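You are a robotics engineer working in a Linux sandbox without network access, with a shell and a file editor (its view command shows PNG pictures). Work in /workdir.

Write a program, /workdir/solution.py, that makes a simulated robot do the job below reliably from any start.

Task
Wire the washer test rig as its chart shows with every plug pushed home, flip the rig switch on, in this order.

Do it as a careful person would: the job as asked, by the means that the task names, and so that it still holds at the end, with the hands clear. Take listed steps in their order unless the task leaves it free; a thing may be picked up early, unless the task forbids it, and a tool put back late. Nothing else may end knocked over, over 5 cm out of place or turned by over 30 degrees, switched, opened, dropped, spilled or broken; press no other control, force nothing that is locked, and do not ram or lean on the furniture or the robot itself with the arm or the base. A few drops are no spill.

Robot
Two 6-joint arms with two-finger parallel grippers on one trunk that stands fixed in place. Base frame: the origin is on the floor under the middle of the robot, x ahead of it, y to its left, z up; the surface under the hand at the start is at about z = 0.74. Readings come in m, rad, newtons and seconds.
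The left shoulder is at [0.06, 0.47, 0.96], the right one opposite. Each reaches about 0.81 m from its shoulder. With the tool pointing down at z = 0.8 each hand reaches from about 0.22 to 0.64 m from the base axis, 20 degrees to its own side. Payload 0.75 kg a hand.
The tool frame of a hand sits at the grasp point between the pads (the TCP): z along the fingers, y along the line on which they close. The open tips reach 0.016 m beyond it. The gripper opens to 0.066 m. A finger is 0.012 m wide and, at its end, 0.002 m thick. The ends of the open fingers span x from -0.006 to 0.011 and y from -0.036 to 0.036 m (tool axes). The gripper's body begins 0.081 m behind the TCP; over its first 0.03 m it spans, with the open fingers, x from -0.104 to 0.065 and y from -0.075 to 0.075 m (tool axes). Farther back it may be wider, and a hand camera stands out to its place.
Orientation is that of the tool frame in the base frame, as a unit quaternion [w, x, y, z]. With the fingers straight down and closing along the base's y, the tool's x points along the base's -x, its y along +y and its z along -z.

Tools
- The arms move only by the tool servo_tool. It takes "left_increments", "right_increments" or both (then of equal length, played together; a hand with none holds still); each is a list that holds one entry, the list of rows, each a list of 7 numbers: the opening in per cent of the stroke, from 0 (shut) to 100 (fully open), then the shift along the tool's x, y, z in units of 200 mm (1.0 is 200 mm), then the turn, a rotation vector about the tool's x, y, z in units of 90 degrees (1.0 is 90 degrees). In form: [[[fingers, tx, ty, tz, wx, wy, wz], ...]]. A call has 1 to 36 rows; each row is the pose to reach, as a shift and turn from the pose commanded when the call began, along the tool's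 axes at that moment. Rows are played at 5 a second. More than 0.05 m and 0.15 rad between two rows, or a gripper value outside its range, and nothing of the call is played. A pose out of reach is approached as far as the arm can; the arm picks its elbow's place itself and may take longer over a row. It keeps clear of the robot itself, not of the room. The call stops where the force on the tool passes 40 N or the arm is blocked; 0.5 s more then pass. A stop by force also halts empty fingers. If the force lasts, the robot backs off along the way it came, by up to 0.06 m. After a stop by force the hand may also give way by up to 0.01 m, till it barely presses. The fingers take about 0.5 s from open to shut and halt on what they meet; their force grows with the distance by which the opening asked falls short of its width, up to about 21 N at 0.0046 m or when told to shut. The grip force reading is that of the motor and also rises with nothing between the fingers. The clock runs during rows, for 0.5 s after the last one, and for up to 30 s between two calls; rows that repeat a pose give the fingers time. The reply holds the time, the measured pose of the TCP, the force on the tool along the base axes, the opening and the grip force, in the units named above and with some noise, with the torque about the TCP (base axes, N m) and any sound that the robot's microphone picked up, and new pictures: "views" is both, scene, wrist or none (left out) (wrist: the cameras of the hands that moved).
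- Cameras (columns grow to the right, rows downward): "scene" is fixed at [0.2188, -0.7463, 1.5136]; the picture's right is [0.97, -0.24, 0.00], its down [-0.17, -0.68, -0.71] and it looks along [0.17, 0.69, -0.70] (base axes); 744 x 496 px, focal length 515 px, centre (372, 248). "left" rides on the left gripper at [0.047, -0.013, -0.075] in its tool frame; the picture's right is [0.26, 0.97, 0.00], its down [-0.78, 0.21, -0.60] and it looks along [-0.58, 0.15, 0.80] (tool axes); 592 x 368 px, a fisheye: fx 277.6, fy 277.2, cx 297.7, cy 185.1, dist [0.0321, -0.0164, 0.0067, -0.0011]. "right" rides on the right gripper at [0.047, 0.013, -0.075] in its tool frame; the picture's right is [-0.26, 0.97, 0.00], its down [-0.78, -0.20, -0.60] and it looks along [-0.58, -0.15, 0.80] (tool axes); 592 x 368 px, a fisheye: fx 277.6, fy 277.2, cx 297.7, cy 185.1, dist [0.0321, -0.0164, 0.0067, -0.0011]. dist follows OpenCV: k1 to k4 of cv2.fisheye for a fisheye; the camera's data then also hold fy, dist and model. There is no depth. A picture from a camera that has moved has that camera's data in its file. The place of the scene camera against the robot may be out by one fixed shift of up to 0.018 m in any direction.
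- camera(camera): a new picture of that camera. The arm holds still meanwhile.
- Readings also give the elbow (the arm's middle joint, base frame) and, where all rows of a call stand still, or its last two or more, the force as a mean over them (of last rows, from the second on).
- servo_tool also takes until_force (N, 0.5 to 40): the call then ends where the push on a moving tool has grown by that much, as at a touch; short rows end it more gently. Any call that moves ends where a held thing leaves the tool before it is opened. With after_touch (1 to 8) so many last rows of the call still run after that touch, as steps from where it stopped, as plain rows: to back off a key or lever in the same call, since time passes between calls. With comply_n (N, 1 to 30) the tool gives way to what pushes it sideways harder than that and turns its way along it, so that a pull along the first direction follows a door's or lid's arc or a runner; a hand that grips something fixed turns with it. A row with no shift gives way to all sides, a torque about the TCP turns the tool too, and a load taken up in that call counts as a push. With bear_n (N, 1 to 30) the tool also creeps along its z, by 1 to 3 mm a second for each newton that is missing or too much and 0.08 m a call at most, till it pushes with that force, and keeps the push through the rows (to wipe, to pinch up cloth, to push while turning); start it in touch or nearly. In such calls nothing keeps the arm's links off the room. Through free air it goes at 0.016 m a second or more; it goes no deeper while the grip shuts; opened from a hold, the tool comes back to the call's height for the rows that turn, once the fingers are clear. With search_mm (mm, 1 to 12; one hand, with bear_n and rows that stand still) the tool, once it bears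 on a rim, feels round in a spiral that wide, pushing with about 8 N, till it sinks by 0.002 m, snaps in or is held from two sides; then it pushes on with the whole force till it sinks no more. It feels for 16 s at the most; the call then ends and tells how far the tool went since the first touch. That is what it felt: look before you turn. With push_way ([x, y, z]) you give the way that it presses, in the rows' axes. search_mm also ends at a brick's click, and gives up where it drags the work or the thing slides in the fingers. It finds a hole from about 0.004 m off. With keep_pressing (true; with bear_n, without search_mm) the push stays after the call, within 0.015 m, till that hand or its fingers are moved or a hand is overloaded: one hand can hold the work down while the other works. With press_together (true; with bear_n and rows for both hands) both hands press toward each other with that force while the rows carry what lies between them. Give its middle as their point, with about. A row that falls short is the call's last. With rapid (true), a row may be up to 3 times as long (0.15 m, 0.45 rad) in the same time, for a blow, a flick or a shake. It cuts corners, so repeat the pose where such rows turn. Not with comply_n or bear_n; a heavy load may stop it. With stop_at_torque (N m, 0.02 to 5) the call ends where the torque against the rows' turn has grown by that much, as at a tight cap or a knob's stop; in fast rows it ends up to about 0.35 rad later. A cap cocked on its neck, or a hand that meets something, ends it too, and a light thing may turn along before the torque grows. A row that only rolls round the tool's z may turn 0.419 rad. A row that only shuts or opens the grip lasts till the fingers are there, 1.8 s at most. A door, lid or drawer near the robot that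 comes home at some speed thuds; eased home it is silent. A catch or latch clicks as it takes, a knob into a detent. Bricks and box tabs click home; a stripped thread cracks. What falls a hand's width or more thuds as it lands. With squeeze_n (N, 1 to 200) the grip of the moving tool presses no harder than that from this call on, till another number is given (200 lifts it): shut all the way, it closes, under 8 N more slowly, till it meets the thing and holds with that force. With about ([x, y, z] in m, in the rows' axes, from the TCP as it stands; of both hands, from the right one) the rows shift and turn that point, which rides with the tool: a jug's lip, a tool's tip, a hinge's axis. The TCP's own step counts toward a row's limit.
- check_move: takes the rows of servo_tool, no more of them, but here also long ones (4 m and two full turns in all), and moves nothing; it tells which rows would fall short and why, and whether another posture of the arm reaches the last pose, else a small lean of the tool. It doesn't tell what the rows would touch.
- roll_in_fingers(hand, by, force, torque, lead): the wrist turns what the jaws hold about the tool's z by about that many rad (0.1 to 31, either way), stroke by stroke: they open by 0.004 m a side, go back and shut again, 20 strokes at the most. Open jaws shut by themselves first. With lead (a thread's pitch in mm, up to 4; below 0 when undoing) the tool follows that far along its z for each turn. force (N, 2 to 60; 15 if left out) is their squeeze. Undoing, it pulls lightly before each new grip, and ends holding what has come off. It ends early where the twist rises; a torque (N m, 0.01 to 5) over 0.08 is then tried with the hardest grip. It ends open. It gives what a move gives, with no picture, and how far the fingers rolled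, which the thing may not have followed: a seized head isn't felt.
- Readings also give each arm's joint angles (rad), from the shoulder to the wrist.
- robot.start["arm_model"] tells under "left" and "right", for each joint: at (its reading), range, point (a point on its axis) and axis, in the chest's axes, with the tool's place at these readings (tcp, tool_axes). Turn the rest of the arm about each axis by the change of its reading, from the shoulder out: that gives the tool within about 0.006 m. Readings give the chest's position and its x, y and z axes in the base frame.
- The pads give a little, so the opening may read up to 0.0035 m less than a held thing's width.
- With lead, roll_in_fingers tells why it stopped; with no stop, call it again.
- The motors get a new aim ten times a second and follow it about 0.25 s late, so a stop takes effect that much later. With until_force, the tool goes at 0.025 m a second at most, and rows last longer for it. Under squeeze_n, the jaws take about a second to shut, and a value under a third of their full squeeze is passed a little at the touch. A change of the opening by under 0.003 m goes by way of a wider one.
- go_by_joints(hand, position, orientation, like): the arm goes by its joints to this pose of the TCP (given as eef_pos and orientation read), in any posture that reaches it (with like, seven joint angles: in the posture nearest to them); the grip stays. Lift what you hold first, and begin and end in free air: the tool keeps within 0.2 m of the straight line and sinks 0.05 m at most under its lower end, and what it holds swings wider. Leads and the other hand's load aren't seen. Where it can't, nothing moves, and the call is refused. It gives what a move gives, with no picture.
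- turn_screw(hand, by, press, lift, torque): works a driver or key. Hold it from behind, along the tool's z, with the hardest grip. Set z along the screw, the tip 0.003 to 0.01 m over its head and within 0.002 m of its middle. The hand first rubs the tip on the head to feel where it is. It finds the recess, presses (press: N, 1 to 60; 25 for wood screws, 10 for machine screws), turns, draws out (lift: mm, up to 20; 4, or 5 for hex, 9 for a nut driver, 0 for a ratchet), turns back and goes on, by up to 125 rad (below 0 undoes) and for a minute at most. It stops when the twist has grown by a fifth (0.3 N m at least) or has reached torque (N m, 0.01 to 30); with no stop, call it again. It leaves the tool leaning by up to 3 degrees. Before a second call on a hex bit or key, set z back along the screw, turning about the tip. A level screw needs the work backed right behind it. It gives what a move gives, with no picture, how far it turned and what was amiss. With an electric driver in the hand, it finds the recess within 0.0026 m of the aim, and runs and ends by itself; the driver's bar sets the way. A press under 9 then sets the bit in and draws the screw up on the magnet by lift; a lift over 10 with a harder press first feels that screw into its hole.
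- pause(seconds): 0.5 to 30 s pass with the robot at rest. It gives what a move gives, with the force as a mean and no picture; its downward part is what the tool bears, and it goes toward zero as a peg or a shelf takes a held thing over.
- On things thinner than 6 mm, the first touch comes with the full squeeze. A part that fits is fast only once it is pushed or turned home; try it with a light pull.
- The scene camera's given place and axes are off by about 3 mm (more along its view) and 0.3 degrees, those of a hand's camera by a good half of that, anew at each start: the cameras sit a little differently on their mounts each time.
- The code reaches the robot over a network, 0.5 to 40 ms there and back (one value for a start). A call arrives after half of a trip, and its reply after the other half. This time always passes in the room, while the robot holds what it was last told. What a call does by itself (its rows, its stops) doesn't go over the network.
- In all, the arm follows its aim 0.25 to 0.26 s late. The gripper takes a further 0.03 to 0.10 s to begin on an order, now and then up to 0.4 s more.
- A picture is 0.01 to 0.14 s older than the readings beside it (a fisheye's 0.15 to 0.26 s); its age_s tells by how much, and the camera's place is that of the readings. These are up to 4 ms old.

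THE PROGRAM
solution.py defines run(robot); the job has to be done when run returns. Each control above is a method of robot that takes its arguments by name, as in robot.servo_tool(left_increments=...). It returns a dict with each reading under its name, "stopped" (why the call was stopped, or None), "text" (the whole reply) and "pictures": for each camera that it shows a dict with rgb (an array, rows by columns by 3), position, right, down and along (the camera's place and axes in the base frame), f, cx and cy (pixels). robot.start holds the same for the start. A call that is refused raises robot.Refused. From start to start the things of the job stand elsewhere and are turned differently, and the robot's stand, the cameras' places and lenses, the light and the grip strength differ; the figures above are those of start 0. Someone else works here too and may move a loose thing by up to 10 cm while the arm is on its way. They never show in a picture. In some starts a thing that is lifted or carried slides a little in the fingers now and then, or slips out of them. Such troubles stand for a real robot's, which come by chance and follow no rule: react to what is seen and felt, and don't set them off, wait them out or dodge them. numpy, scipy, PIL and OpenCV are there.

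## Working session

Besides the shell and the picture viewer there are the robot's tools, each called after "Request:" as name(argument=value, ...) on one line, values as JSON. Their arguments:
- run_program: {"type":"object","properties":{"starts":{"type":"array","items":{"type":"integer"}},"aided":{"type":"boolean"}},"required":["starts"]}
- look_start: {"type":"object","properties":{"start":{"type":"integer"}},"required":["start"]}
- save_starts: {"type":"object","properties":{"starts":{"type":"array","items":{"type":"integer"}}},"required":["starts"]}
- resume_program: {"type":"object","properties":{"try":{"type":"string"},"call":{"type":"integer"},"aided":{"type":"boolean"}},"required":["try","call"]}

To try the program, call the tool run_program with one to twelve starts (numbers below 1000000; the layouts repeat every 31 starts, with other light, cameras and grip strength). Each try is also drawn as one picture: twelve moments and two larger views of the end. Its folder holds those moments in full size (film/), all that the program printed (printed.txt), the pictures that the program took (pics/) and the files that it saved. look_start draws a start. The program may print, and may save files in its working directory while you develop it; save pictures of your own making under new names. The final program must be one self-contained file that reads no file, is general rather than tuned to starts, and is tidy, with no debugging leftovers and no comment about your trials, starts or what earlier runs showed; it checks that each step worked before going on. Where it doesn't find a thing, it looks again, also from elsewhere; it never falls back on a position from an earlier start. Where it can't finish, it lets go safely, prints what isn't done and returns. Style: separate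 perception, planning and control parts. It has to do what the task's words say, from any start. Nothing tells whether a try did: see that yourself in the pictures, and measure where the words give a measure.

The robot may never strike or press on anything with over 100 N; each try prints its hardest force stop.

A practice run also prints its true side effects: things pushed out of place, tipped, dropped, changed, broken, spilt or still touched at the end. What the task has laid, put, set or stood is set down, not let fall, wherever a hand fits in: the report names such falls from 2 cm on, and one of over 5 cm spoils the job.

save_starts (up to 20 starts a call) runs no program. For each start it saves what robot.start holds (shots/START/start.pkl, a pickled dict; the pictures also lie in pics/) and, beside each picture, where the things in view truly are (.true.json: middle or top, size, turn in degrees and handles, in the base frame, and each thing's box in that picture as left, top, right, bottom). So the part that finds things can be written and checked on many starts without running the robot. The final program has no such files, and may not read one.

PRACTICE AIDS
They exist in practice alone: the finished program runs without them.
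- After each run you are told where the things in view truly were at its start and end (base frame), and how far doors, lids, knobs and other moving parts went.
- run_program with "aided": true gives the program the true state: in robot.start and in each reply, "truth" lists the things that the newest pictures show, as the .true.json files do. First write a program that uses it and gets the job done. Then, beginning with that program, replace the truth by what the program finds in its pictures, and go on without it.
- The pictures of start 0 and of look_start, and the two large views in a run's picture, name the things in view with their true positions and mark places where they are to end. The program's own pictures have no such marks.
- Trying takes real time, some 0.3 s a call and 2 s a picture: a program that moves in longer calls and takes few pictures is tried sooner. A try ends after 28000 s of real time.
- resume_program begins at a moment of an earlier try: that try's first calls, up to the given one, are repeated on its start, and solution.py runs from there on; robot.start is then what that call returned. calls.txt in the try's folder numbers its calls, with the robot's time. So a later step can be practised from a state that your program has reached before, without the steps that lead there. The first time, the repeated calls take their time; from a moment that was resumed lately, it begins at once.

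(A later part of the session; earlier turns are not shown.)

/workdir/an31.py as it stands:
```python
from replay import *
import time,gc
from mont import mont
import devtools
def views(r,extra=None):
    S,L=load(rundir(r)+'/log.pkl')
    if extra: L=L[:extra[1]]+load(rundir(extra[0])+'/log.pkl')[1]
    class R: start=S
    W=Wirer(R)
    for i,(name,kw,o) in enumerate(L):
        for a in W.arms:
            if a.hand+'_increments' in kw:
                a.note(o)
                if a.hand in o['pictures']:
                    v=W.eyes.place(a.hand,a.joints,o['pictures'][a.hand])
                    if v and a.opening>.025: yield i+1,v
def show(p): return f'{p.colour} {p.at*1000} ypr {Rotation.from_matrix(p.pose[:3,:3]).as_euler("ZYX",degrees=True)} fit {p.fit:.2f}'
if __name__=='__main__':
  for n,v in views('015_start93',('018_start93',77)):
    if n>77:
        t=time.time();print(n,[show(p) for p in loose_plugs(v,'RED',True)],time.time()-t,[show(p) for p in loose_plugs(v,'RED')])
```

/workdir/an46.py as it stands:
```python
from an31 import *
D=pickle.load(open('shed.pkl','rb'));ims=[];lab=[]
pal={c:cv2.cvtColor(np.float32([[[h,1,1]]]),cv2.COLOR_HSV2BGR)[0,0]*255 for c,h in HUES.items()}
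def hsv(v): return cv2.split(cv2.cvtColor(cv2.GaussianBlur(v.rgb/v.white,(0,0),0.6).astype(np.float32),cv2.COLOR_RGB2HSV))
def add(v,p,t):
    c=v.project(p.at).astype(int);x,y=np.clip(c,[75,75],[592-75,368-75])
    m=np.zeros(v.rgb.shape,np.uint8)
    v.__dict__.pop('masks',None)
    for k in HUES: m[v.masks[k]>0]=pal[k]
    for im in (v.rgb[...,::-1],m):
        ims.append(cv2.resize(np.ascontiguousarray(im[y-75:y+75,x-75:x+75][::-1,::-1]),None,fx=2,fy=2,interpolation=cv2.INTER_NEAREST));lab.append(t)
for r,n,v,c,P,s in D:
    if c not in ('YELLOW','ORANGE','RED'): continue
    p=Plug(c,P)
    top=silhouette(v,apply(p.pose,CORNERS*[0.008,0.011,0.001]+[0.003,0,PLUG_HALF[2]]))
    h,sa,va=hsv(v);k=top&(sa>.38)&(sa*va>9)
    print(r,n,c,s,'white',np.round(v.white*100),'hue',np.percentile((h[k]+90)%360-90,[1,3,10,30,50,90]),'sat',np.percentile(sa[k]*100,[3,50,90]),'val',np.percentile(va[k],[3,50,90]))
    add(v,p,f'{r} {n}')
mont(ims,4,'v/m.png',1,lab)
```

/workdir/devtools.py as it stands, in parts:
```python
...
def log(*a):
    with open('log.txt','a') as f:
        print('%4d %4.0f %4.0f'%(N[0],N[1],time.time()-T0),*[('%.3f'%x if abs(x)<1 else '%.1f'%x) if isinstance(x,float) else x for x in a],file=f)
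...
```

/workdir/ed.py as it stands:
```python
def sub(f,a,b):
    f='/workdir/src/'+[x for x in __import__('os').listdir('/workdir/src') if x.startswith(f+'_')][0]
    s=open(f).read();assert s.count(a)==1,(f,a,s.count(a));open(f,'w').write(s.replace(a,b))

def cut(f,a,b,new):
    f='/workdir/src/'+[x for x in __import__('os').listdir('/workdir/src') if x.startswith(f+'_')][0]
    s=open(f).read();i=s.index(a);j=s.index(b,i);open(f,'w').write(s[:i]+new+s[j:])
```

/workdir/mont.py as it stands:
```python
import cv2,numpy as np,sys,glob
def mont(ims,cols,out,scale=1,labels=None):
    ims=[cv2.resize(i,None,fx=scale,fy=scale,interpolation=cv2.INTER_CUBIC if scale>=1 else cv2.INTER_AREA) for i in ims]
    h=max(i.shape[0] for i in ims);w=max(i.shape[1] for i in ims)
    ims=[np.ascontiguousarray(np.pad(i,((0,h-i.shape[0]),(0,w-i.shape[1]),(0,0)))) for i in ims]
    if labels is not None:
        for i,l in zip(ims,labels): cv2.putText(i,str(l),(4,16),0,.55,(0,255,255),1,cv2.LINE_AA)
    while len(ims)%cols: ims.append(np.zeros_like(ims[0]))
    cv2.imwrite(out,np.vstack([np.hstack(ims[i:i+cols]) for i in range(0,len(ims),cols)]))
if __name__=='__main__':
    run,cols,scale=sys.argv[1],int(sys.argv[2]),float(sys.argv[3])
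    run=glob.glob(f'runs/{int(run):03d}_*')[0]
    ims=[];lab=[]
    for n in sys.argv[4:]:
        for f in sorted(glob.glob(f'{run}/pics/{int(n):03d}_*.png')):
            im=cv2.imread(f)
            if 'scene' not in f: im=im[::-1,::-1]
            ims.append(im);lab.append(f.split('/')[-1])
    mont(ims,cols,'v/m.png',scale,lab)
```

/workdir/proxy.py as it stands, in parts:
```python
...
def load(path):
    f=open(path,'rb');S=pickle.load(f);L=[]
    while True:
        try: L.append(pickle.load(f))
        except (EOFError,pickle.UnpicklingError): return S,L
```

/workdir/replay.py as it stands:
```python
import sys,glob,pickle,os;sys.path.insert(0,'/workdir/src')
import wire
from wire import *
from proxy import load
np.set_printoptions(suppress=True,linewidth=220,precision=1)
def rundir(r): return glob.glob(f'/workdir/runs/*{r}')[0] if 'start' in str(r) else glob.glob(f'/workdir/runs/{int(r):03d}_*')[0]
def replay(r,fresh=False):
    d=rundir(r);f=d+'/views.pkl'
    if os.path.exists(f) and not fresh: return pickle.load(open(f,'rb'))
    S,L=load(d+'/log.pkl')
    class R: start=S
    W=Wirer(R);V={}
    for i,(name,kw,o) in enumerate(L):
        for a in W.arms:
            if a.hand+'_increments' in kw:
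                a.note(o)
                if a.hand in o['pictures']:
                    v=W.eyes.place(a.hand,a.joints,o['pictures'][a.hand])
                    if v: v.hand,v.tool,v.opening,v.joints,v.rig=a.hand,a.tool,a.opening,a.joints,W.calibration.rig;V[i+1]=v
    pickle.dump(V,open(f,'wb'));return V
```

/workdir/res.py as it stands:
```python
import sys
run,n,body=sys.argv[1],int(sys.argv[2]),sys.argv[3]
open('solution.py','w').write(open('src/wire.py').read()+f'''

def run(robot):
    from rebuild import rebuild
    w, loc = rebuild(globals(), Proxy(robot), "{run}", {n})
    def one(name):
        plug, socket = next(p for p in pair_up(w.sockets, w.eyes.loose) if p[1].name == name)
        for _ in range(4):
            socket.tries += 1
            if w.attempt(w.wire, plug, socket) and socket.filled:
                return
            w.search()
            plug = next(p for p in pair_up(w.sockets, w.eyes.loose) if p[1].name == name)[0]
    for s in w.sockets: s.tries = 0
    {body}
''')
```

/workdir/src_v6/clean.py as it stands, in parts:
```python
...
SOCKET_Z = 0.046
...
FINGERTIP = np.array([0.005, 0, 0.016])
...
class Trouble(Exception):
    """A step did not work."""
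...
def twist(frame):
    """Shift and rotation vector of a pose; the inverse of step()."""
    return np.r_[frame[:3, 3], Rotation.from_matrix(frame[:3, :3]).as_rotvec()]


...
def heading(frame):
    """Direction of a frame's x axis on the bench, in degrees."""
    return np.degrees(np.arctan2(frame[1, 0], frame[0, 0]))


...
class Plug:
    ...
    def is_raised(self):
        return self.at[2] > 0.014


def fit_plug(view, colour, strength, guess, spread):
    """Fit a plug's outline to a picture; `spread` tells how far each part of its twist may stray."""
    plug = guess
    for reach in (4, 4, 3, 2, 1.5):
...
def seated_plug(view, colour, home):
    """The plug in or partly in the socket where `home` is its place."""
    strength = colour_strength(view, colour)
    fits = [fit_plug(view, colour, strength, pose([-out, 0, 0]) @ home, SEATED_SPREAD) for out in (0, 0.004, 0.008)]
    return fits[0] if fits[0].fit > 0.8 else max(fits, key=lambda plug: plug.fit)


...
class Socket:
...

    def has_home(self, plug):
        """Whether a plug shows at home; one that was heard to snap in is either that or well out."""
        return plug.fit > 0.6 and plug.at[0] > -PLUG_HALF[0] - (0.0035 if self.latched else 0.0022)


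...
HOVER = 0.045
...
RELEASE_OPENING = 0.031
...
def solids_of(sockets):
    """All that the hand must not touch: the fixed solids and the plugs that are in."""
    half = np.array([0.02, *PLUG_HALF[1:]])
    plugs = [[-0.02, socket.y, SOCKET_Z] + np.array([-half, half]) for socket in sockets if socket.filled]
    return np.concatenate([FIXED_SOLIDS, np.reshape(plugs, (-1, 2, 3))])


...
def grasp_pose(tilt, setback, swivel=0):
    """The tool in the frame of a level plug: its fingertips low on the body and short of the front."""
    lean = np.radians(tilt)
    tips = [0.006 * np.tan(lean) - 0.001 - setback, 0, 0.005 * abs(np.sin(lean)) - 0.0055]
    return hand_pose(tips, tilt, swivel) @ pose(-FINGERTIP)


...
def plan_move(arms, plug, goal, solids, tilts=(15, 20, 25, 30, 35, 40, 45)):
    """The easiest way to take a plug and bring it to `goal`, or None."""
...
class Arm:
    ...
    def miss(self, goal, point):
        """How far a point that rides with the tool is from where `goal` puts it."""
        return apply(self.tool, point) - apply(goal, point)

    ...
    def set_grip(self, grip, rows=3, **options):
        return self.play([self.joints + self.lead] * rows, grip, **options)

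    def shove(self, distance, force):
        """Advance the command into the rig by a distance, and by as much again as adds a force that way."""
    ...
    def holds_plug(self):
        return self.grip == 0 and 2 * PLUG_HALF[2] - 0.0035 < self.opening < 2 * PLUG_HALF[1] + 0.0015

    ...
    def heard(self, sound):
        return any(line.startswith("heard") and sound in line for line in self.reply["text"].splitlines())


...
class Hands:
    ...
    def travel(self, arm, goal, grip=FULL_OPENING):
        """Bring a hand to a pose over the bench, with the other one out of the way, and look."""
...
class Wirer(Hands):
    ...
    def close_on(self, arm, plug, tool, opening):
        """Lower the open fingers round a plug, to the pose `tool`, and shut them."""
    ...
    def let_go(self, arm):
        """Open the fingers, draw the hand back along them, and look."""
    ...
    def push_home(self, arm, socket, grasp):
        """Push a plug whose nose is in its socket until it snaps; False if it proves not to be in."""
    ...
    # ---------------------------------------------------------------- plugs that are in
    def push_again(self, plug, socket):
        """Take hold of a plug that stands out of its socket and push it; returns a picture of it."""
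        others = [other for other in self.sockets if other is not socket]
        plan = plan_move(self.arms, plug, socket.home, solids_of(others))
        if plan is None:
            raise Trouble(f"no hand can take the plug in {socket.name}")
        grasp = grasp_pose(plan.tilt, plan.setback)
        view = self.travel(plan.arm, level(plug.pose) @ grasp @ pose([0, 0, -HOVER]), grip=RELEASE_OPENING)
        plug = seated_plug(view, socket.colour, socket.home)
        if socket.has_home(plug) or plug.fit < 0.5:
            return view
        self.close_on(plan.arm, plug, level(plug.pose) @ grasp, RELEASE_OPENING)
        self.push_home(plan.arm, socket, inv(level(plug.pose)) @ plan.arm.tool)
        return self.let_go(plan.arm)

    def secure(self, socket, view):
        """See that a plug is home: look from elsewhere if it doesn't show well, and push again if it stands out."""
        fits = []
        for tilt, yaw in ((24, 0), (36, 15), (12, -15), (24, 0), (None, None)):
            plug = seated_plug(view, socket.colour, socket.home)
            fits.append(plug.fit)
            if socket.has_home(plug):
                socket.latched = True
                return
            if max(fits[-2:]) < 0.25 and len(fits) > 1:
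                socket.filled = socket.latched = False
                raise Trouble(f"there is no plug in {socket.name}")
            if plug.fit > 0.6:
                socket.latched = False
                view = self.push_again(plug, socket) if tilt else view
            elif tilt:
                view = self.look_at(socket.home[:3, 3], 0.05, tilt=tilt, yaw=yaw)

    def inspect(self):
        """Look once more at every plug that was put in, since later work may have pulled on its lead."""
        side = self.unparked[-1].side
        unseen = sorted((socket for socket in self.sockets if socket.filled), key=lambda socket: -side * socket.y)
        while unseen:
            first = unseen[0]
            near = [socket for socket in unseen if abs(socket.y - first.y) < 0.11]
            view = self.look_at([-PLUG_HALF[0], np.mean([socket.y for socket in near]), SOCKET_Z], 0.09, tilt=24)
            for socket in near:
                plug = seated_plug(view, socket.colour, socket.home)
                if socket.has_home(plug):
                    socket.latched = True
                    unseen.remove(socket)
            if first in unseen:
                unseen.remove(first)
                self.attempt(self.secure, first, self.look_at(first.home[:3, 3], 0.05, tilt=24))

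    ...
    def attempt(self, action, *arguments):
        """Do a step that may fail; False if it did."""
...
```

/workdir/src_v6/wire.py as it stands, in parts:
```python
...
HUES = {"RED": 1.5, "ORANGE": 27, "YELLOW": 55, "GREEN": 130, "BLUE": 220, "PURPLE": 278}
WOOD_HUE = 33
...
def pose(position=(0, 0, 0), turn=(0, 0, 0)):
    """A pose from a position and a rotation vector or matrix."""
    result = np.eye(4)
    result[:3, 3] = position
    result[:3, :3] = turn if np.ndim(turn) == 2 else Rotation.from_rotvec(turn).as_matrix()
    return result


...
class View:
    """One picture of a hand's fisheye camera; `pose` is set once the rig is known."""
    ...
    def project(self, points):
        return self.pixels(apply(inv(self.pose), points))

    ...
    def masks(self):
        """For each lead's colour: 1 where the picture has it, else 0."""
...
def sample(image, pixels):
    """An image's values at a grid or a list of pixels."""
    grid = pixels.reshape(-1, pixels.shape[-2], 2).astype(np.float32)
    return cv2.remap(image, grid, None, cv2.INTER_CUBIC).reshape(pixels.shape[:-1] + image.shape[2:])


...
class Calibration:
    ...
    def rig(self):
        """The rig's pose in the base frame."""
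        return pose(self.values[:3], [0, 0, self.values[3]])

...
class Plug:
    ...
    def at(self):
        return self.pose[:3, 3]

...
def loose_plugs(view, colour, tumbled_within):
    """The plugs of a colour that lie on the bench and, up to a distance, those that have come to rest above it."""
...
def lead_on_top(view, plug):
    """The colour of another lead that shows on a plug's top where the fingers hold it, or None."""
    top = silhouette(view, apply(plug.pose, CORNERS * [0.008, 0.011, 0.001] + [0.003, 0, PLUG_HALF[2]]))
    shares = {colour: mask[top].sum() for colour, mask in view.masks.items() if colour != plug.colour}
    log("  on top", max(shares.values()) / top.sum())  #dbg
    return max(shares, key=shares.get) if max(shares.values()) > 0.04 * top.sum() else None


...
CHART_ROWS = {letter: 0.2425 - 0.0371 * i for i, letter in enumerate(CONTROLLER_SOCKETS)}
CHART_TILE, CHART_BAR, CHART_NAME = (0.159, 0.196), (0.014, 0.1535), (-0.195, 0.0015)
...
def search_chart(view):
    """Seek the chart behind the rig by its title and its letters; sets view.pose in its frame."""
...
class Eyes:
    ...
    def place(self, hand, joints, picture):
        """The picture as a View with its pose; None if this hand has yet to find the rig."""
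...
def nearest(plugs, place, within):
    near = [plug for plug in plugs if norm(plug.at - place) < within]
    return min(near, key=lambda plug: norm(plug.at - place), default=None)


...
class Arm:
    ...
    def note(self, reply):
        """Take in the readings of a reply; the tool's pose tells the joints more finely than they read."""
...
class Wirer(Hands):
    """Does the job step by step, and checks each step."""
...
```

```bash
cd /workdir; cp src/wire.py wire_v6.py; python3 - <<'E'
from ed import sub
sub('p2','''        gaps = {colour: np.abs((hue - middle + 180) % 360 - 180) for colour, middle in HUES.items()}
        least = np.minimum(np.min(list(gaps.values()), 0), 25)
        wood = (np.abs(hue - WOOD_HUE) < 4) & (saturation < 0.52)
''','''        wood = (np.abs(hue - WOOD_HUE) < 4) & (saturation < 0.52)
        hue *= 1 + WARM_SHADE * (hue < 90) * np.clip((250 - value) / 100, 0, 1)
        gaps = {colour: np.abs((hue - middle + 180) % 360 - 180) for colour, middle in HUES.items()}
        least = np.minimum(np.min(list(gaps.values()), 0), 25)
''')
sub('p0','WOOD_HUE = 33\n','WOOD_HUE = 33\n# The hue of a warm colour is by this share higher in full light than in the shade.\nWARM_SHADE = 0.27\n')
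E
sh build.sh; python3 an46.py >/dev/null
cat > an48.py <<'E'
from an31 import *
import wire as Wm
G=Wm.View.masks.func.__globals__
def hsv(v): return cv2.split(cv2.cvtColor(cv2.GaussianBlur(v.rgb/v.white,(0,0),0.6).astype(np.float32),cv2.COLOR_RGB2HSV))
for d in sorted(glob.glob('runs/0[23][67]_*'))[int(sys.argv[1])::2]:
    S,L=load(d+'/log.pkl')
    class R: start=S
    W=Wirer(R);n=0;txt=''
    if 'start101' in d: continue
    for i,(name,kw,o) in enumerate(L[:5]):
        for a in W.arms:
            if a.hand+'_increments' in kw:
                a.note(o)
                if a.hand in o['pictures']:
                    v=W.eyes.place(a.hand,a.joints,o['pictures'][a.hand])
                    if v and v.pose[2,3]>0.29 and not txt and a.opening>.05:
                        w=copy.copy(v);w.read=W.calibration.rig@v.pose
                        if len(search_chart(w).points)<6: continue
                        h,s,va=hsv(w)
                        for l in 'BEF':
                            bar=w.project(np.array([[0,y,CHART_ROWS[l]] for y in np.linspace(*CHART_BAR,30)[[2,3,4,-5,-4,-3]]]))
                            sh={c:sample(m,bar).mean() for c,m in w.masks.items()};c=max(sh,key=sh.get)
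                            txt+=f' {l} {c} {sh[c]:.2f} h{np.median(sample(h,bar)):.0f} v{np.median(sample(va,bar)):.0f};'
    print(d[5:],txt,flush=True)
E
(python3 an48.py 0 > v/a.txt & python3 an48.py 1 > v/b.txt; wait); cat v/a.txt v/b.txt
```

```text
026_start120  B RED 1.00 h0 v186; E ORANGE 1.00 h27 v217; F YELLOW 1.00 h51 v220;
026_start122  B RED 1.00 h1 v197; E ORANGE 1.00 h29 v224; F YELLOW 1.00 h54 v226;
026_start125  B RED 1.00 h1 v149; E ORANGE 1.00 h24 v184; F YELLOW 1.00 h50 v192;
026_start127  B RED 1.00 h2 v221; E ORANGE 1.00 h31 v244; F YELLOW 1.00 h54 v238;
026_start143  B RED 1.00 h1 v188; E ORANGE 1.00 h27 v215; F YELLOW 1.00 h52 v220;
026_start145  B RED 1.00 h1 v163; E ORANGE 1.00 h24 v195; F YELLOW 1.00 h51 v202;
027_start147  B RED 1.00 h1 v189; E ORANGE 1.00 h28 v216; F YELLOW 1.00 h52 v220;
027_start149  B RED 1.00 h1 v161; E ORANGE 1.00 h25 v189; F YELLOW 1.00 h49 v191;
027_start151  B RED 1.00 h1 v211; E ORANGE 1.00 h26 v244; F YELLOW 1.00 h51 v247;
027_start153  B RED 1.00 h1 v190; E ORANGE 1.00 h26 v221; F YELLOW 1.00 h51 v223;
027_start155  B RED 1.00 h1 v159; E ORANGE 1.00 h25 v188; F YELLOW 0.71 h49 v140;
027_start157 
037_start131  B RED 1.00 h1 v219; E ORANGE 1.00 h26 v248; F YELLOW 1.00 h51 v242;
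037_start133 
037_start136  B RED 1.00 h1 v194; E ORANGE 1.00 h26 v225; F YELLOW 1.00 h51 v228;
037_start140  B RED 1.00 h1 v205; E ORANGE 1.00 h28 v237; F YELLOW 1.00 h51 v239;
037_start142  B RED 1.00 h1 v170; E ORANGE 1.00 h25 v203; F YELLOW 1.00 h50 v203;
037_start181  B RED 1.00 h1 v180; E ORANGE 1.00 h26 v211; F YELLOW 1.00 h51 v213;
026_start121  B RED 1.00 h1 v198; E ORANGE 1.00 h26 v230; F YELLOW 1.00 h51 v227;
026_start123  B RED 1.00 h1 v213; E ORANGE 1.00 h28 v236; F YELLOW 1.00 h53 v237;
026_start126 
026_start128  B RED 1.00 h1 v231; E ORANGE 1.00 h33 v244; F YELLOW 1.00 h61 v247;
026_start144  B RED 1.00 h1 v162; E ORANGE 1.01 h24 v195; F YELLOW 0.50 h43 v109;
026_start146  B RED 1.00 h1 v168; E ORANGE 1.00 h24 v205; F YELLOW 1.00 h49 v209;
027_start148 
027_start150  B RED 1.00 h2 v187; E ORANGE 1.00 h27 v216; F YELLOW 1.00 h51 v216;
027_start152  B RED 1.00 h1 v222; E ORANGE 1.00 h30 v230; F YELLOW 1.00 h52 v219;
027_start154  B RED 1.00 h1 v178; E ORANGE 1.00 h26 v207; F YELLOW 1.00 h51 v208;
027_start156  B RED 1.00 h1 v178; E ORANGE 1.00 h28 v204; F YELLOW 1.00 h51 v208;
027_start158  B RED 1.00 h1 v193; E ORANGE 1.00 h26 v222; F YELLOW 1.00 h50 v217;
037_start129  B RED 1.00 h2 v200; E ORANGE 1.00 h29 v224; F YELLOW 1.00 h52 v229;
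037_start132 
037_start135 
037_start139  B RED 1.00 h1 v175; E ORANGE 1.00 h26 v210; F YELLOW 1.00 h53 v216;
037_start141  B RED 1.00 h1 v185; E ORANGE 1.00 h25 v221; F YELLOW 1.00 h50 v227;
037_start180  B RED 1.00 h1 v183; E ORANGE 1.00 h25 v215; F YELLOW 1.00 h52 v217;
```

View /workdir/v/m.png

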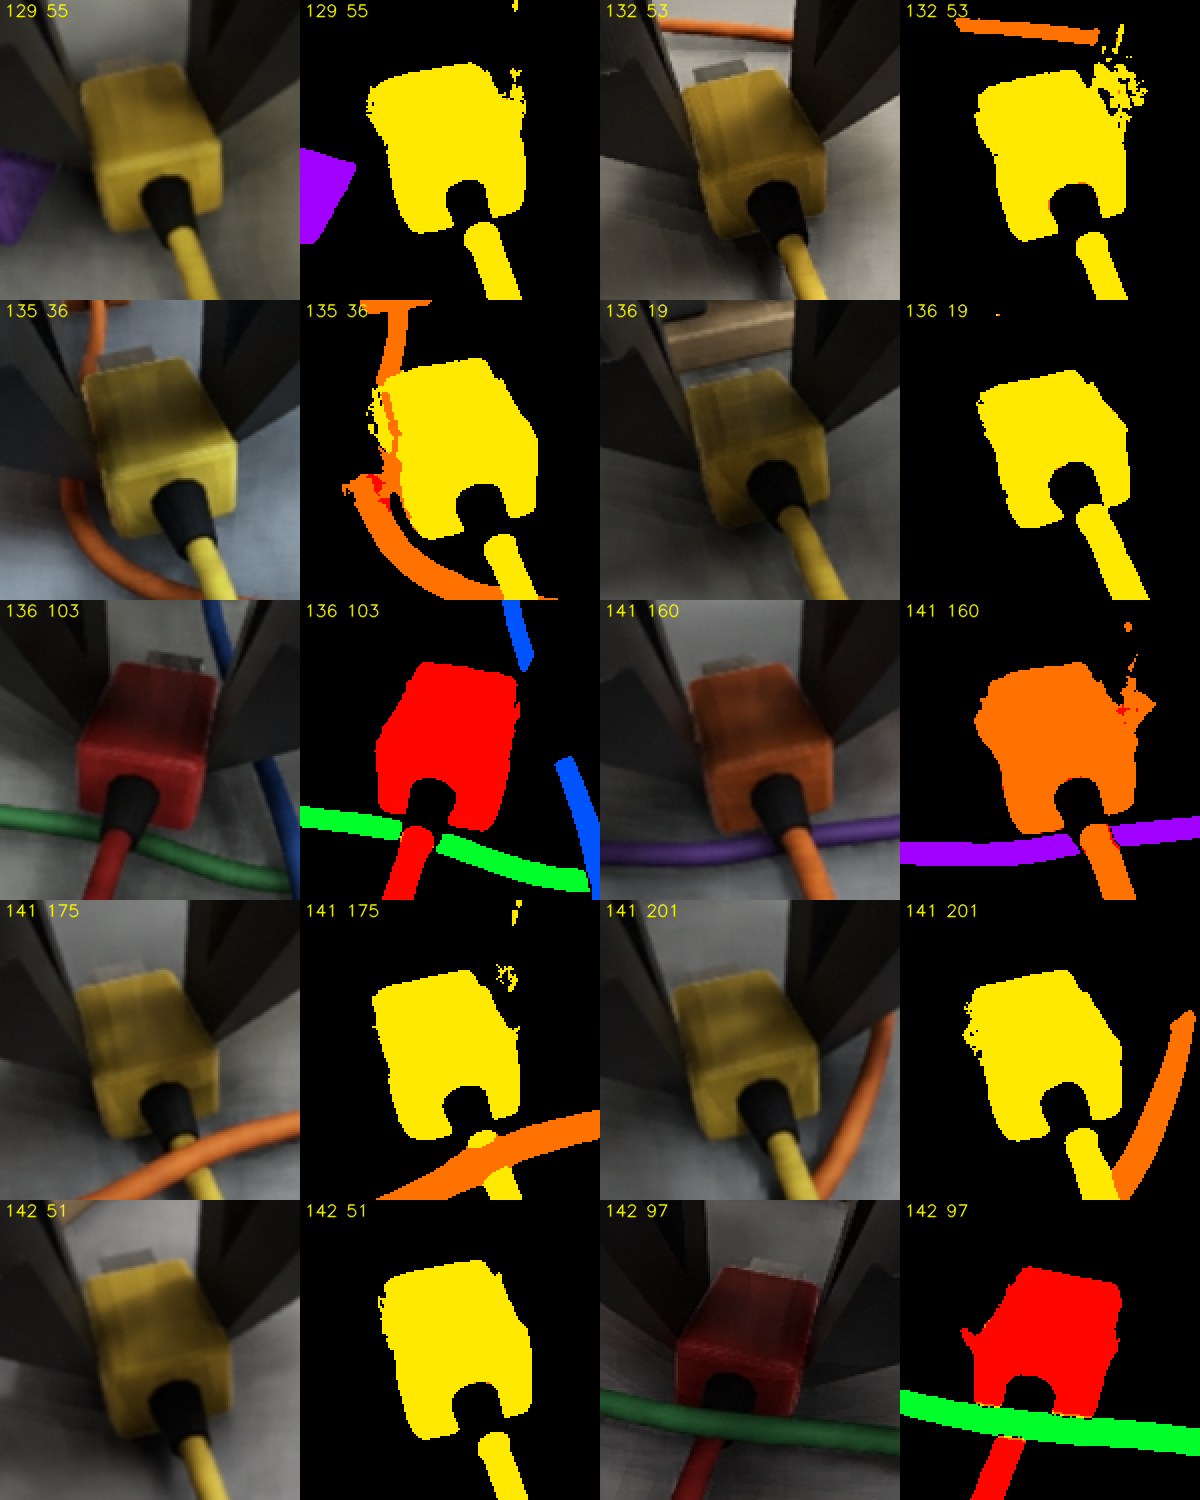

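```bash
cd /workdir; cat > an49.py <<'E'
from an31 import *
import wire as Wm
G=Wm.loose_plugs.__globals__
D=pickle.load(open('seen.pkl','rb'));bad=0;tot=0
for r,n,v,c,P,f in D:
    if c not in ('ORANGE','YELLOW','RED'): continue
    v.grey=cv2.cvtColor(v.rgb,cv2.COLOR_RGB2GRAY).astype(np.float32);res=[]
    for k in (0,0.27):
        G['WARM_SHADE']=k;v.__dict__.pop('masks',None)
        ps=[p for cc in ('ORANGE','YELLOW','RED') for p in loose_plugs(v,cc,0) if p.fit>.65]
        me=nearest([p for p in ps if p.colour==c],P[:3,3],0.01)
        res.append((ps,me,me and lead_on_top(v,me)))
    tot+=1
    a,b=res
    if len(a[0])!=len(b[0]) or (a[1] is None)!=(b[1] is None) or a[2]!=b[2] or (a[1] and norm(a[1].at-b[1].at)>.001):
        print(r,n,c,[(p.colour[0],np.round(p.at[:2]*1000).tolist(),round(p.fit,2)) for p in a[0]],a[2],'->',[(p.colour[0],np.round(p.at[:2]*1000).tolist(),round(p.fit,2)) for p in b[0]],b[2])
    elif b[2]: print('same top',r,n,c,b[2])
    v.grey=None;v.__dict__.pop('masks')
print(tot)
E
python3 an49.py; tail -42 runs/037_start181/log.txt; cat runs/037_start181/printed.txt
```

```text
020_start104 17 YELLOW [('O', [-61.0, -106.0], np.float64(0.97)), ('Y', [-134.0, -293.0], np.float64(0.99)), ('Y', [-147.0, -112.0], np.float64(0.93))] ORANGE -> [('O', [-61.0, -106.0], np.float64(0.97)), ('Y', [-134.0, -293.0], np.float64(0.98)), ('Y', [-147.0, -112.0], np.float64(0.93))] None
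020_start104 21 YELLOW [('O', [-61.0, -106.0], np.float64(0.96)), ('Y', [-135.0, -293.0], np.float64(0.98)), ('Y', [-148.0, -112.0], np.float64(0.95))] ORANGE -> [('O', [-61.0, -106.0], np.float64(0.96)), ('Y', [-135.0, -293.0], np.float64(0.98)), ('Y', [-148.0, -112.0], np.float64(0.95))] None
same top 020_start104 25 YELLOW ORANGE
same top 020_start104 29 YELLOW ORANGE
020_start104 33 YELLOW [('O', [-62.0, -106.0], np.float64(0.97)), ('Y', [-135.0, -292.0], np.float64(0.97)), ('Y', [-137.0, -118.0], np.float64(0.97))] ORANGE -> [('O', [-62.0, -106.0], np.float64(0.97)), ('Y', [-135.0, -292.0], np.float64(0.97)), ('Y', [-138.0, -118.0], np.float64(0.97))] None
same top 020_start104 132 ORANGE YELLOW
same top 020_start104 133 ORANGE YELLOW
same top 020_start96 143 RED GREEN
015_start93 132 ORANGE [('O', [-58.0, -390.0], np.float64(0.8)), ('O', [-68.0, -99.0], np.float64(0.94)), ('Y', [-88.0, -163.0], np.float64(0.99))] None -> [('O', [-68.0, -99.0], np.float64(0.94)), ('Y', [-88.0, -163.0], np.float64(0.99))] None
93
 175  325  621   down [0.4 1.  0.9] [-6.6 -0.2  4.2]
 176  326  623   shut 19.3
 177  330  635   held 0.760 [ 1.1 -0.   1.9 -1.3  4.  13.8] marks 5
 178  332  637    near [ 0.1 -0.6 -0. ]
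 179  333  640    feed [ 7.  -0.9 -0.4] [-15.4  -0.9   5. ]
 180  334  642    push [ 9.1 -0.1 -0.5] [-22.7   0.4   5.6] True False
 181  335  644    push [12.3 -0.5 -0.3] [-19.4   0.2   1.6] True True
 184  339  648   seated DRAIN PUMP 0.900 [ 0.5 -0.1 -0.7  4.4  6.2  4.3]
 184  339  648 order cost 0.030
 184  339  648 wire PURPLE MOTOR [ -70.9 -422.7    8.5] -34.4
 186  344  653   seen [ -69.7 -423.4    6.8] -33.2 fit 0.961 up 1.000 marks 5
 186  344  653   plan right 0.050 25 0 0 [ -14. -395.   46.]
 187  346  656   seen [ -70.6 -423.5    7.8] -33.3 fit 0.896 up 1.000 marks 0
 187  346  656   room [19. 19.]
 188  348  658    near [-0.5  0.7 -0.4]
 189  349  658   down [ 0.9 -0.4  1. ] [-6.4 -2.4  3.1]
 190  350  660   shut 18.6
 191  354  671   held 0.809 [-0.8 -0.   1.1  6.2 17.7 -6.5] marks 2
 192  355  674    near [ 0.3 -0.1  0.4]
 193  357  677    feed [ 6.1  0.5 -0.5] [-15.3  -4.6   4.7]
 194  358  680    push [10.4  0.2 -0.2] [-18.3  -4.7   5.5] True False
 195  359  682    push [12.   0.1 -0.2] [-19.1  -4.2   4.6] True True
 198  363  688   seated MOTOR 0.894 [  0.8  -0.   -0.8 -17.   12.1 -12.9]
 199  365  691   inspect MOTOR 0.959 [ 0.9 -0.2 -0.8 -4.7  2.7 -7.4]
 199  365  691   inspect HEAT SENSOR 0.777 [ 1.2  0.1 -0.7  8.3 -3.2 -6.8]
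 200  367  693   inspect LEVEL SWITCH 0.959 [ 0.3 -0.4 -0.4 -8.1 -6.   9.8]
 200  367  693   inspect F 0.872 [ -1.1  -0.2   0.6 -24.3   8.5   1.2]
 202  375  700   inspect E 0.765 [ -1.6  -0.    0.9  49.5 -24.4  -1.7]
 202  375  700   inspect D 0.910 [  0.1  -0.8   0.1  -5.1 -22.3 -15.9]
 202  375  700   inspect C 0.942 [-1.4 -0.8  1.2  0.8  2.3  7.7]
 203  376  702   inspect B 0.899 [-1.  -0.6  1.2 18.3  0.8 21.8]
 203  376  703   inspect A 0.892 [ -1.7  -2.3   0.1 -16.8 -13.3  88.3]
 204  378  705   inspect DOOR LOCK 0.775 [  0.4  -0.6  -0.6 -14.2 -13.9  -5.1]
 204  378  705   inspect INLET VALVE 0.948 [ 0.7 -0.1 -0.6  7.  23.2  4.3]
 205  381  708   inspect DRAIN PUMP 0.969 [ 0.6 -0.1 -0.6 25.6 18.6  4.9]
 206  384  712    switch 0.1300813 246
 208  387  714    near [-0.9  0.7 -1.9]
 210  390  716    near [-0.2  0.6  0.4]
 211  391  717    flip [ 25.4 -61.2 100.9] [-14.3  15.5   2.8]
 212  392  718 TEXT heard: click
 212  392  718    flip [ 29.5 -61.2  98.1] [-13.3  15.2   0.3]
 214  395  722    switch 0.99590164 244
Done: every plug is home and the rig is switched on.
```

```bash
cd /workdir; cat > an50.py <<'E'
from an31 import *
D=pickle.load(open('seen.pkl','rb'));ims=[];lab=[]
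pal={c:cv2.cvtColor(np.float32([[[h,1,1]]]),cv2.COLOR_HSV2BGR)[0,0]*255 for c,h in HUES.items()}
for r,n,v,c,P,f in D:
    if (r,n) in (('015_start93',132),('020_start104',25)):
        v.grey=cv2.cvtColor(v.rgb,cv2.COLOR_RGB2GRAY).astype(np.float32)
        m=np.zeros(v.rgb.shape,np.uint8)
        for k in HUES: m[v.masks[k]>0]=pal[k]
        im=np.ascontiguousarray(v.rgb[...,::-1]);print(c,P[:3,3]*1000,[show(p) for p in loose_plugs(v,'ORANGE',0)])
        if n==132: cv2.circle(im,tuple(v.project(np.array([-.058,-.39,.008])).astype(int)),14,(255,0,255))
        for x in (im,m): ims.append(np.ascontiguousarray(x[::-1,::-1]));lab.append(f'{r} {n}')
mont(ims,2,'v/m.png',1,lab)
E
python3 an50.py
```

```text
YELLOW [-148.  -111.8    8.5] ['ORANGE [ -61.5 -106.1    8.4] ypr [0.9 0.5 0.7] fit 0.97']
ORANGE [-67.7 -99.1   8.3] ['ORANGE [ -55.5 -393.6    6.8] ypr [78.2 -5.3  0.3] fit 0.62', 'ORANGE [-67.7 -99.1   8.3] ypr [0.7 0.2 0.5] fit 0.94']
```

View /workdir/v/m.png

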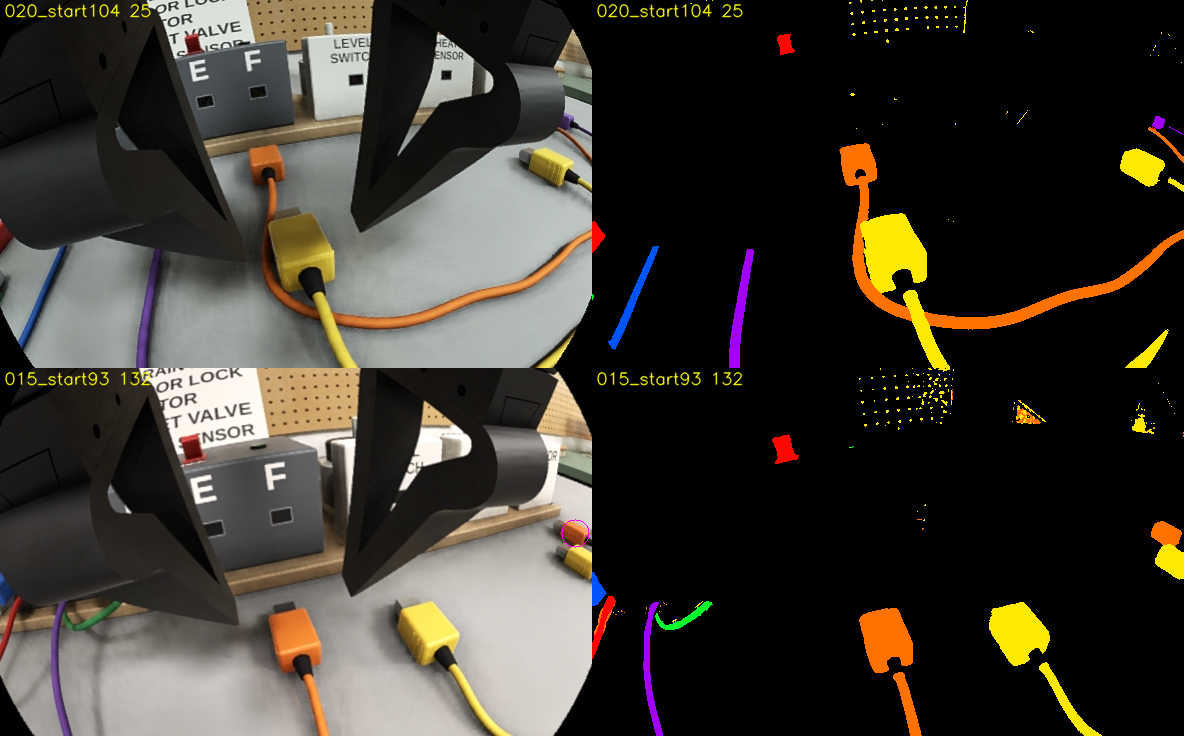

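```bash
cd /workdir; python3 - <<'E'
from ed import sub,cut
sub('p3','''        return self.at[2] > 0.014
''','''        return self.at[2] > 0.014

    @property
    def is_askew(self):
        return abs(heading(self.pose)) > 3
''')
cut('p7','    def push_again(','    def secure(','''    def push_again(self, plug, socket):
        """Take hold of a plug that stands out of its socket or askew, and push it in square; returns a picture."""
        others = [other for other in self.sockets if other is not socket]
        plan = plan_move(self.arms, plug, socket.home, solids_of(others))
        if plan is None:
            raise Trouble(f"no hand can take the plug in {socket.name}")
        grasp = grasp_pose(plan.tilt, plan.setback)
        view = self.travel(plan.arm, socket.squared(plug) @ grasp @ pose([0, 0, -HOVER]), grip=RELEASE_OPENING)
        plug = seated_plug(view, socket.colour, socket.home)
        log("  again", socket.name, plug.fit, twist(inv(socket.home) @ plug.pose) * 1000)  #dbg
        is_home = socket.has_home(plug)
        if is_home and not plug.is_askew or plug.fit < 0.5:
            return view
        self.close_on(plan.arm, plug, socket.squared(plug) @ grasp, RELEASE_OPENING)
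        if is_home:
            plan.arm.shove(0.004, 10)
            log("   square", plan.arm.force, plan.arm.heard("snap"))  #dbg
        else:
            self.push_home(plan.arm, socket, inv(socket.squared(plug)) @ plan.arm.tool)
        return self.let_go(plan.arm)

    def straighten(self, plug, socket):
        self.secure(socket, self.push_again(plug, socket))

''')
sub('p4','''    def has_home(self, plug):''','''    def squared(self, plug):
        """The pose of a plug that is as far in as this one, but in line with the socket."""
        return pose([plug.at[0], self.y, SOCKET_Z])

    def has_home(self, plug):''')
sub('p7','''                    unseen.remove(socket)
            if first''','''                    unseen.remove(socket)
                    if plug.is_askew:
                        self.attempt(self.straighten, plug, socket)
            if first''')
E
sh build.sh; awk 'length>120' src/clean.py; grep -n "inspect\|seated" runs/037_start181/log.txt | grep " A "; python3 res.py 037_start181 198 'w.inspect(); w.inspect(); w.look_at([-0.014,0.11,0.046],0.05,tilt=24)'; grep -n "^19[789]\|^ *19[789]" runs/037_start181/calls.txt
```

```text
19:  29   73  116   seated A 0.900 [  0.   -0.7   0.3 -17.6  11.7   1.7]
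215: 203  376  703   inspect A 0.892 [ -1.7  -2.3   0.1 -16.8 -13.3  88.3]
197:197 361.4 s servo_tool
198:198 362.9 s servo_tool
199:199 364.6 s servo_tool
```

Request:
resume_program(try="037_start181", call=198)

```text
start 181: the program ran to its end; ended at 445 s after 24 calls; force stops 1, the hardest at 40 N; side effects: none; picture: runs/038_start181/film.png
truly, at the start (base frame, m): blue lead middle [0.322, 0.326, 0.743]; blue plug middle [0.465, 0.138, 0.748], turned -85.0 degrees; blue plug middle [0.431, 0.537, 0.748], turned -85.0 degrees; green lead middle [0.293, 0.324, 0.744]; green plug middle [0.388, 0.166, 0.748], turned -98.0 degrees; green plug middle [0.395, 0.456, 0.748], turned -97.0 degrees; red lead middle [0.37, 0.383, 0.743]; red plug middle [0.395, 0.286, 0.748], turned -116.0 degrees; red plug middle [0.475, 0.449, 0.748], turned -116.0 degrees; yellow lead middle [0.361, -0.118, 0.745]; yellow plug middle [0.443, -0.048, 0.748], turned -107.0 degrees; yellow plug middle [0.414, -0.221, 0.748], turned -104.0 degrees; orange lead middle [0.355, -0.149, 0.745]; orange plug middle [0.441, 0.006, 0.748], turned -82.0 degrees; orange plug middle [0.462, -0.281, 0.748], turned -81.0 degrees; purple lead middle [0.347, -0.128, 0.743]
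truly, at the end (base frame, m): blue lead middle [0.421, 0.302, 0.759]; blue plug middle [0.526, 0.21, 0.786], turned -90.0 degrees; blue plug middle [0.526, 0.495, 0.786], turned -90.0 degrees; green lead middle [0.435, 0.241, 0.763]; green plug middle [0.526, 0.078, 0.786], turned -89.0 degrees; green plug middle [0.526, 0.395, 0.786], turned -90.0 degrees; red lead middle [0.452, 0.21, 0.777]; red plug middle [0.526, 0.166, 0.786], turned -90.0 degrees; red plug middle [0.526, 0.295, 0.786], turned -90.0 degrees; yellow lead middle [0.447, -0.054, 0.766]; yellow plug middle [0.525, -0.01, 0.786], turned -90.0 degrees; orange lead middle [0.429, -0.081, 0.762]; orange plug middle [0.526, 0.034, 0.786], turned -90.0 degrees; orange plug middle [0.526, -0.195, 0.786], turned -90.0 degrees; purple lead middle [0.417, -0.072, 0.754]; purple plug middle [0.526, 0.122, 0.786], turned -90.0 degrees
```

```bash
cd /workdir; cat runs/038_start181/log.txt; sed -n 85,128p runs/037_start181/log.txt
```

```text
   1  394  554   inspect MOTOR 0.938 [ 0.8 -0.1 -0.7 -9.3  0.7 -3.2]
   1  394  554   inspect HEAT SENSOR 0.781 [  0.8   0.1  -0.5   8.5 -10.7   6.2]
   2  397  556   inspect LEVEL SWITCH 0.961 [  0.5  -0.6  -0.8  10.1 -16.4   9.2]
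   2  397  556   inspect F 0.892 [ -0.6  -0.2   0.3 -12.5  -3.9 -10.8]
   4  404  561   inspect E 0.782 [ -1.9   0.1   1.1  48.4 -25.   -6.3]
   4  404  561   inspect D 0.828 [ -0.2  -0.8   0.5 -11.  -17.   -9.5]
   4  404  562   inspect C 0.901 [-1.1 -0.9  1.2 -9.6 12.3 -2.1]
   5  406  564   inspect B 0.890 [-1.1 -0.7  1.2 22.  -4.8  9.7]
   5  406  564   inspect A 0.904 [ -2.   -2.3   0.3 -13.9 -11.3  89.9]
   6  408  565   again A 0.800 [ -2.3  -2.6   0.6 -50.3  -5.   64.5]
   7  409  566    near [ 1.  -0.2  0.7]
   8  410  567   down [ 0.1  0.1 -0.9] [-7.6  4.8  3.7]
   9  412  569   shut 18.6
  10  413  570    square [-26.9  11.3   3.8] False
  13  417  576   seated A 0.890 [ 0.1 -0.6  0.2  1.5 -0.3  6.6]
  14  420  578   inspect DOOR LOCK 0.794 [  0.6  -0.5  -0.6 -18.1  -7.8   7.2]
  14  420  578   inspect INLET VALVE 0.964 [ 1.5  0.3 -1.4  8.   1.6  4.5]
  15  422  581   inspect DRAIN PUMP 0.917 [ 0.6 -0.  -0.6 18.6  8.8 -2.7]
  16  423  583   inspect DRAIN PUMP 0.962 [ 0.9  0.5 -0.9 12.5  4.7  6.5]
  16  423  583   inspect INLET VALVE 0.744 [ 0.9 -0.9 -0.6 -3.1  7.4  3.3]
  17  425  586   inspect DOOR LOCK 0.957 [  1.1  -0.1  -1.3  -7.1 -17.9   1.5]
  17  425  586   inspect A 0.792 [-0.9 -0.3  1.2 25.3  7.3  7.8]
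  18  427  588   inspect B 0.928 [-0.8 -0.7  0.8 -6.3  8.7 -1.5]
  18  427  588   inspect C 0.878 [ -0.2  -0.4   0.6 -14.9 -12.6  -9.1]
  18  427  588   inspect D 0.734 [-0.7 -0.4  0.6 49.1 -5.6 13.2]
  19  430  591   inspect E 0.935 [ -1.2  -0.8   1.  -19.6 -31.1 -19.3]
  19  430  591   inspect F 0.868 [-1.9  0.1  1.6 41.3  3.6 15.6]
  21  438  598   inspect LEVEL SWITCH 0.779 [ 0.8  0.1 -1.  -5.9 -2.5  2.5]
  21  438  598   inspect HEAT SENSOR 0.972 [ 0.9 -0.3 -0.7 10.1 -7.2  0.2]
  22  440  600   inspect MOTOR 0.924 [  0.6  -0.1  -0.5 -21.    9.7 -17.2]
  87  178  339    push [ 7.9  0.5 -0.1] [-21.3 -13.6   4.7] True False
  88  179  341    push [ 8.5  0.7 -0.2] [-23.7 -14.9   5.2] True False
  89  180  343    push [11.9  0.4  0.3] [-21.  -11.9   2.4] True True
  92  184  348   seated LEVEL SWITCH 0.931 [ 0.4 -0.3 -0.6 -7.7 -9.7 -6.4]
  92  184  348 order cost 0.872
  92  184  348 wire ORANGE HEAT SENSOR [ -76.8 -378.     7.7] -16.2
  93  187  353   seen [ -85.9 -363.1    7.8] -25.4 fit 0.993 up 1.000 marks 4
  93  187  353   plan right 0.050 25 0 0 [ -14. -295.   46.]
  94  190  358   seen [ -85.8 -363.     7.8] -25.6 fit 0.874 up 1.000 marks 4
  94  190  358   room [19. 19.]
  95  191  359    near [-1.1 -0.3 -0.4]
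  96  192  359   down [2.2 1.4 0.4] [-1.3 -0.5  3.2]
  97  194  362   shut 19.0
  98  197  371   held 0.749 [ 1.  -0.4  1.   8.4 13.9 10.4] marks 1
  99  198  373    near [-0.1  0.1  0.4]
 100  200  376    feed [ 6.4  0.  -0.6] [-13.4  -7.2   4.9]
 101  201  378    push [ 8.2 -0.1 -0.4] [-18.2  -7.4   5.6] True False
 102  202  381    push [11.1  0.1 -0.6] [-18.8  -7.4   4.4] True False
 103  203  383    push [12.7  0.1 -0.3] [-16.4  -4.5   2.8] True True
 106  207  388   seated HEAT SENSOR 0.893 [ 1.2 -0.1 -0.9 15.9 -7.7 -8.7]
 106  207  388 order cost 0.872
 106  207  388 wire GREEN D [-121.6   79.5    7.8] -25.5
 108  214  396   seen [-123.1   77.6    7.5] -9.7 fit 0.889 up 1.000 marks 14
 108  214  396   plan left 0.052 25 0 0 [-14. -22.  46.]
 109  216  401   seen [-122.6   77.7    8. ] -10.8 fit 0.904 up 0.999 marks 5
 109  216  401   liked [ 10.6 -17. ]
 112  220  406   stroke [-131.1   91.5   19.1] [-123.8   69.3   19.1] [ 0.5 -0.1 -0.2] [-5.4  7.5  2.6]
 113  222  412   seen [-114.4   73.2    7.9] -7.8 fit 0.815 up 1.000 marks 5
 113  222  412   stroke moved the plug
 115  225  417   seen [-113.9   73.4    7.5] -7.0 fit 0.854 up 1.000 marks 4
 115  225  417   room [19.  1.]
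 116  227  419    near [-0.1 -0.9  0.4]
 117  228  422   down [-0.8  1.2 -0.3] [-5.8  5.5  5.2]
 118  228  424 STOPPED stopped in row 1 (left hand): the force on the tool passed its limit at 40 N (the readings are from after the stop); the commanded pose is now the mea
 118  228  424   shut 19.5
 119  229  428   on top 0.007
 119  229  428   drawn out
 121  234  450   held 0.782 [  0.8   0.4   0.2  13.6 130.8   5.1] marks 6
 122  236  454    near [ 0.4 -0.3  0.4]
 123  237  459    feed [ 4.8 -1.  -0.4] [-14.8  12.7   5.7]
 124  238  462    push [ 7.4 -1.1 -0.2] [-20.8  15.5   4.9] True False
 125  239  464    push [ 8.2 -1.3 -0.5] [-23.5  16.5   6.5] True False
 126  240  465    push [ 8.7 -1.3 -0.5] [-20.1   9.9   4.4] True False
 127  241  468    push [11.4 -1.  -0.4] [-22.1  12.5   3. ] True True
```

```bash
cd /workdir; grep -A1 STOPPED runs/0[23]*/log.txt | cut -c1-150 | grep -v '^--' | head -40; echo; grep -h "  room" runs/0[23][067]*/log.txt | awk '{gsub(/[][]/," "); m=($5<$6)?$5:$6; c[int(m)]++} END{for(k in c) print k,c[k]}' | sort -n | tr '\n' ';'
```

```text
runs/026_start122/log.txt:  62  128  165 STOPPED stopped in row 10 (right hand): the held thing left the tool; the commanded pose is now the measured 
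runs/026_start122/log.txt-  62  128  165 TROUBLE the plug slipped out of the fingers
runs/027_start151/log.txt:  76  157  234 STOPPED stopped in row 3 (left hand): the held thing left the tool; the commanded pose is now the measured on
runs/027_start151/log.txt-  77  158  236   stroke [-151.3  153.8   16.9] [-139.   164.7   16.9] [ 0.5 -1.5  4.3] [ 3.3 -6.3 -3.6]
runs/029_start150/log.txt:  20  417  128 STOPPED stopped in row 3 (left hand): the force on the tool passed its limit at 40 N (the readings are from a
runs/029_start150/log.txt-  20  417  128    push [ 7.7 -0.6 -1.8] [-2.9  2.9  3.3] False False
runs/030_start150/log.txt:  13  409  114 STOPPED stopped in row 15 (left hand): the force on the tool passed its limit at 40 N (the readings are from 
runs/030_start150/log.txt-  13  409  114 TEXT heard: pop
runs/037_start135/log.txt:  29   73  109 STOPPED stopped in row 4 (right hand): the held thing left the tool; the commanded pose is now the measured o
runs/037_start135/log.txt-  31   76  112   stroke [-152.6 -109.4   15.8] [-150.1 -122.1   15.8] [0.9 1.4 1.9] [ 3.4  7.1 -5. ]
runs/037_start181/log.txt: 118  228  424 STOPPED stopped in row 1 (left hand): the force on the tool passed its limit at 40 N (the readings are from a
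runs/037_start181/log.txt- 118  228  424   shut 19.5

1 57;2 3;3 2;4 2;5 2;6 1;9 2;10 4;11 2;13 3;15 2;16 1;17 3;18 1;19 463;
```

```bash
cd /workdir; python3 - <<'E'
from ed import sub,cut
sub('p7','''        if norm(arm.miss(tool, FINGERTIP)) < 0.006:
            arm.set_grip(0)
        log("  shut", arm.opening * 1000)  #dbg
        if not arm.holds_plug():
''','''        shut_freely = norm(arm.miss(tool, FINGERTIP)) < 0.006 and arm.set_grip(0)
        log("  shut", arm.opening * 1000)  #dbg
        if not (shut_freely and arm.holds_plug()):
''')
E
sh build.sh; awk 'length>120' src/clean.py; cp src/wire.py solution.py; rm -rf src_v7; cp -r src src_v7; cat summ.py
```

```text
import sys,glob,re,numpy as np
for d in sorted(sum([glob.glob(f'runs/{int(a):03d}_*') for a in sys.argv[1:]],[])):
    L=open(d+'/log.txt').read().splitlines();print('==',d,L[-1][:15])
    cur='';mx=0;near=0;snaps=0
    for i,l in enumerate(L):
        b=l[15:].strip();w=b.split()
        if not w: continue
        n=[float(x) for x in re.findall(r'-?\d+\.?\d*',b)]
        if w[0]=='wire': cur=' '.join(b.split('[')[0].split()[1:])
        show=False
        if w[0] in('TROUBLE','STOPPED','REFUSED','stroke') or w[0]=='TEXT' and 'click' not in b: show=True
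        if w[0]=="pinch": show=True
        if w[0]=="on": show=n[0]>.015
        if w[0]=='mount': show=n[3]>.8
        if w[0]=='chart': show=n[1]<6
        if w[0]=='plan': show=n[0]>4.5 or n[-1]<40
        if w[0]=='seen': show=n[4]<.78
        if w[0]=='held': show=n[0]<.62 or abs(n[1])>3.5 or abs(n[2])>1 or abs(n[3])>3.5 or abs(n[5])>100
        if w[0]=='feed': show=n[0]<4
        if w[0]=='down': show=np.linalg.norm(n[:3])>3
        if w[0]=='push':
            mx=max(mx,np.linalg.norm(n[3:6]));snaps+=b.endswith('True')
            show=not b.endswith('True') and 'push' not in L[i+1]
        if w[0] in('seated','inspect'): show=n[0]<.7 or n[1]<-1.8
        if w[0]=='near': near+=1
        if w[0]=='switch': show=.15<n[0]<.85
        if show: print(l[:4],cur,'|',b[:130])
    print('  max push %.0f near %d snaps %d'%(mx,near,snaps))
```

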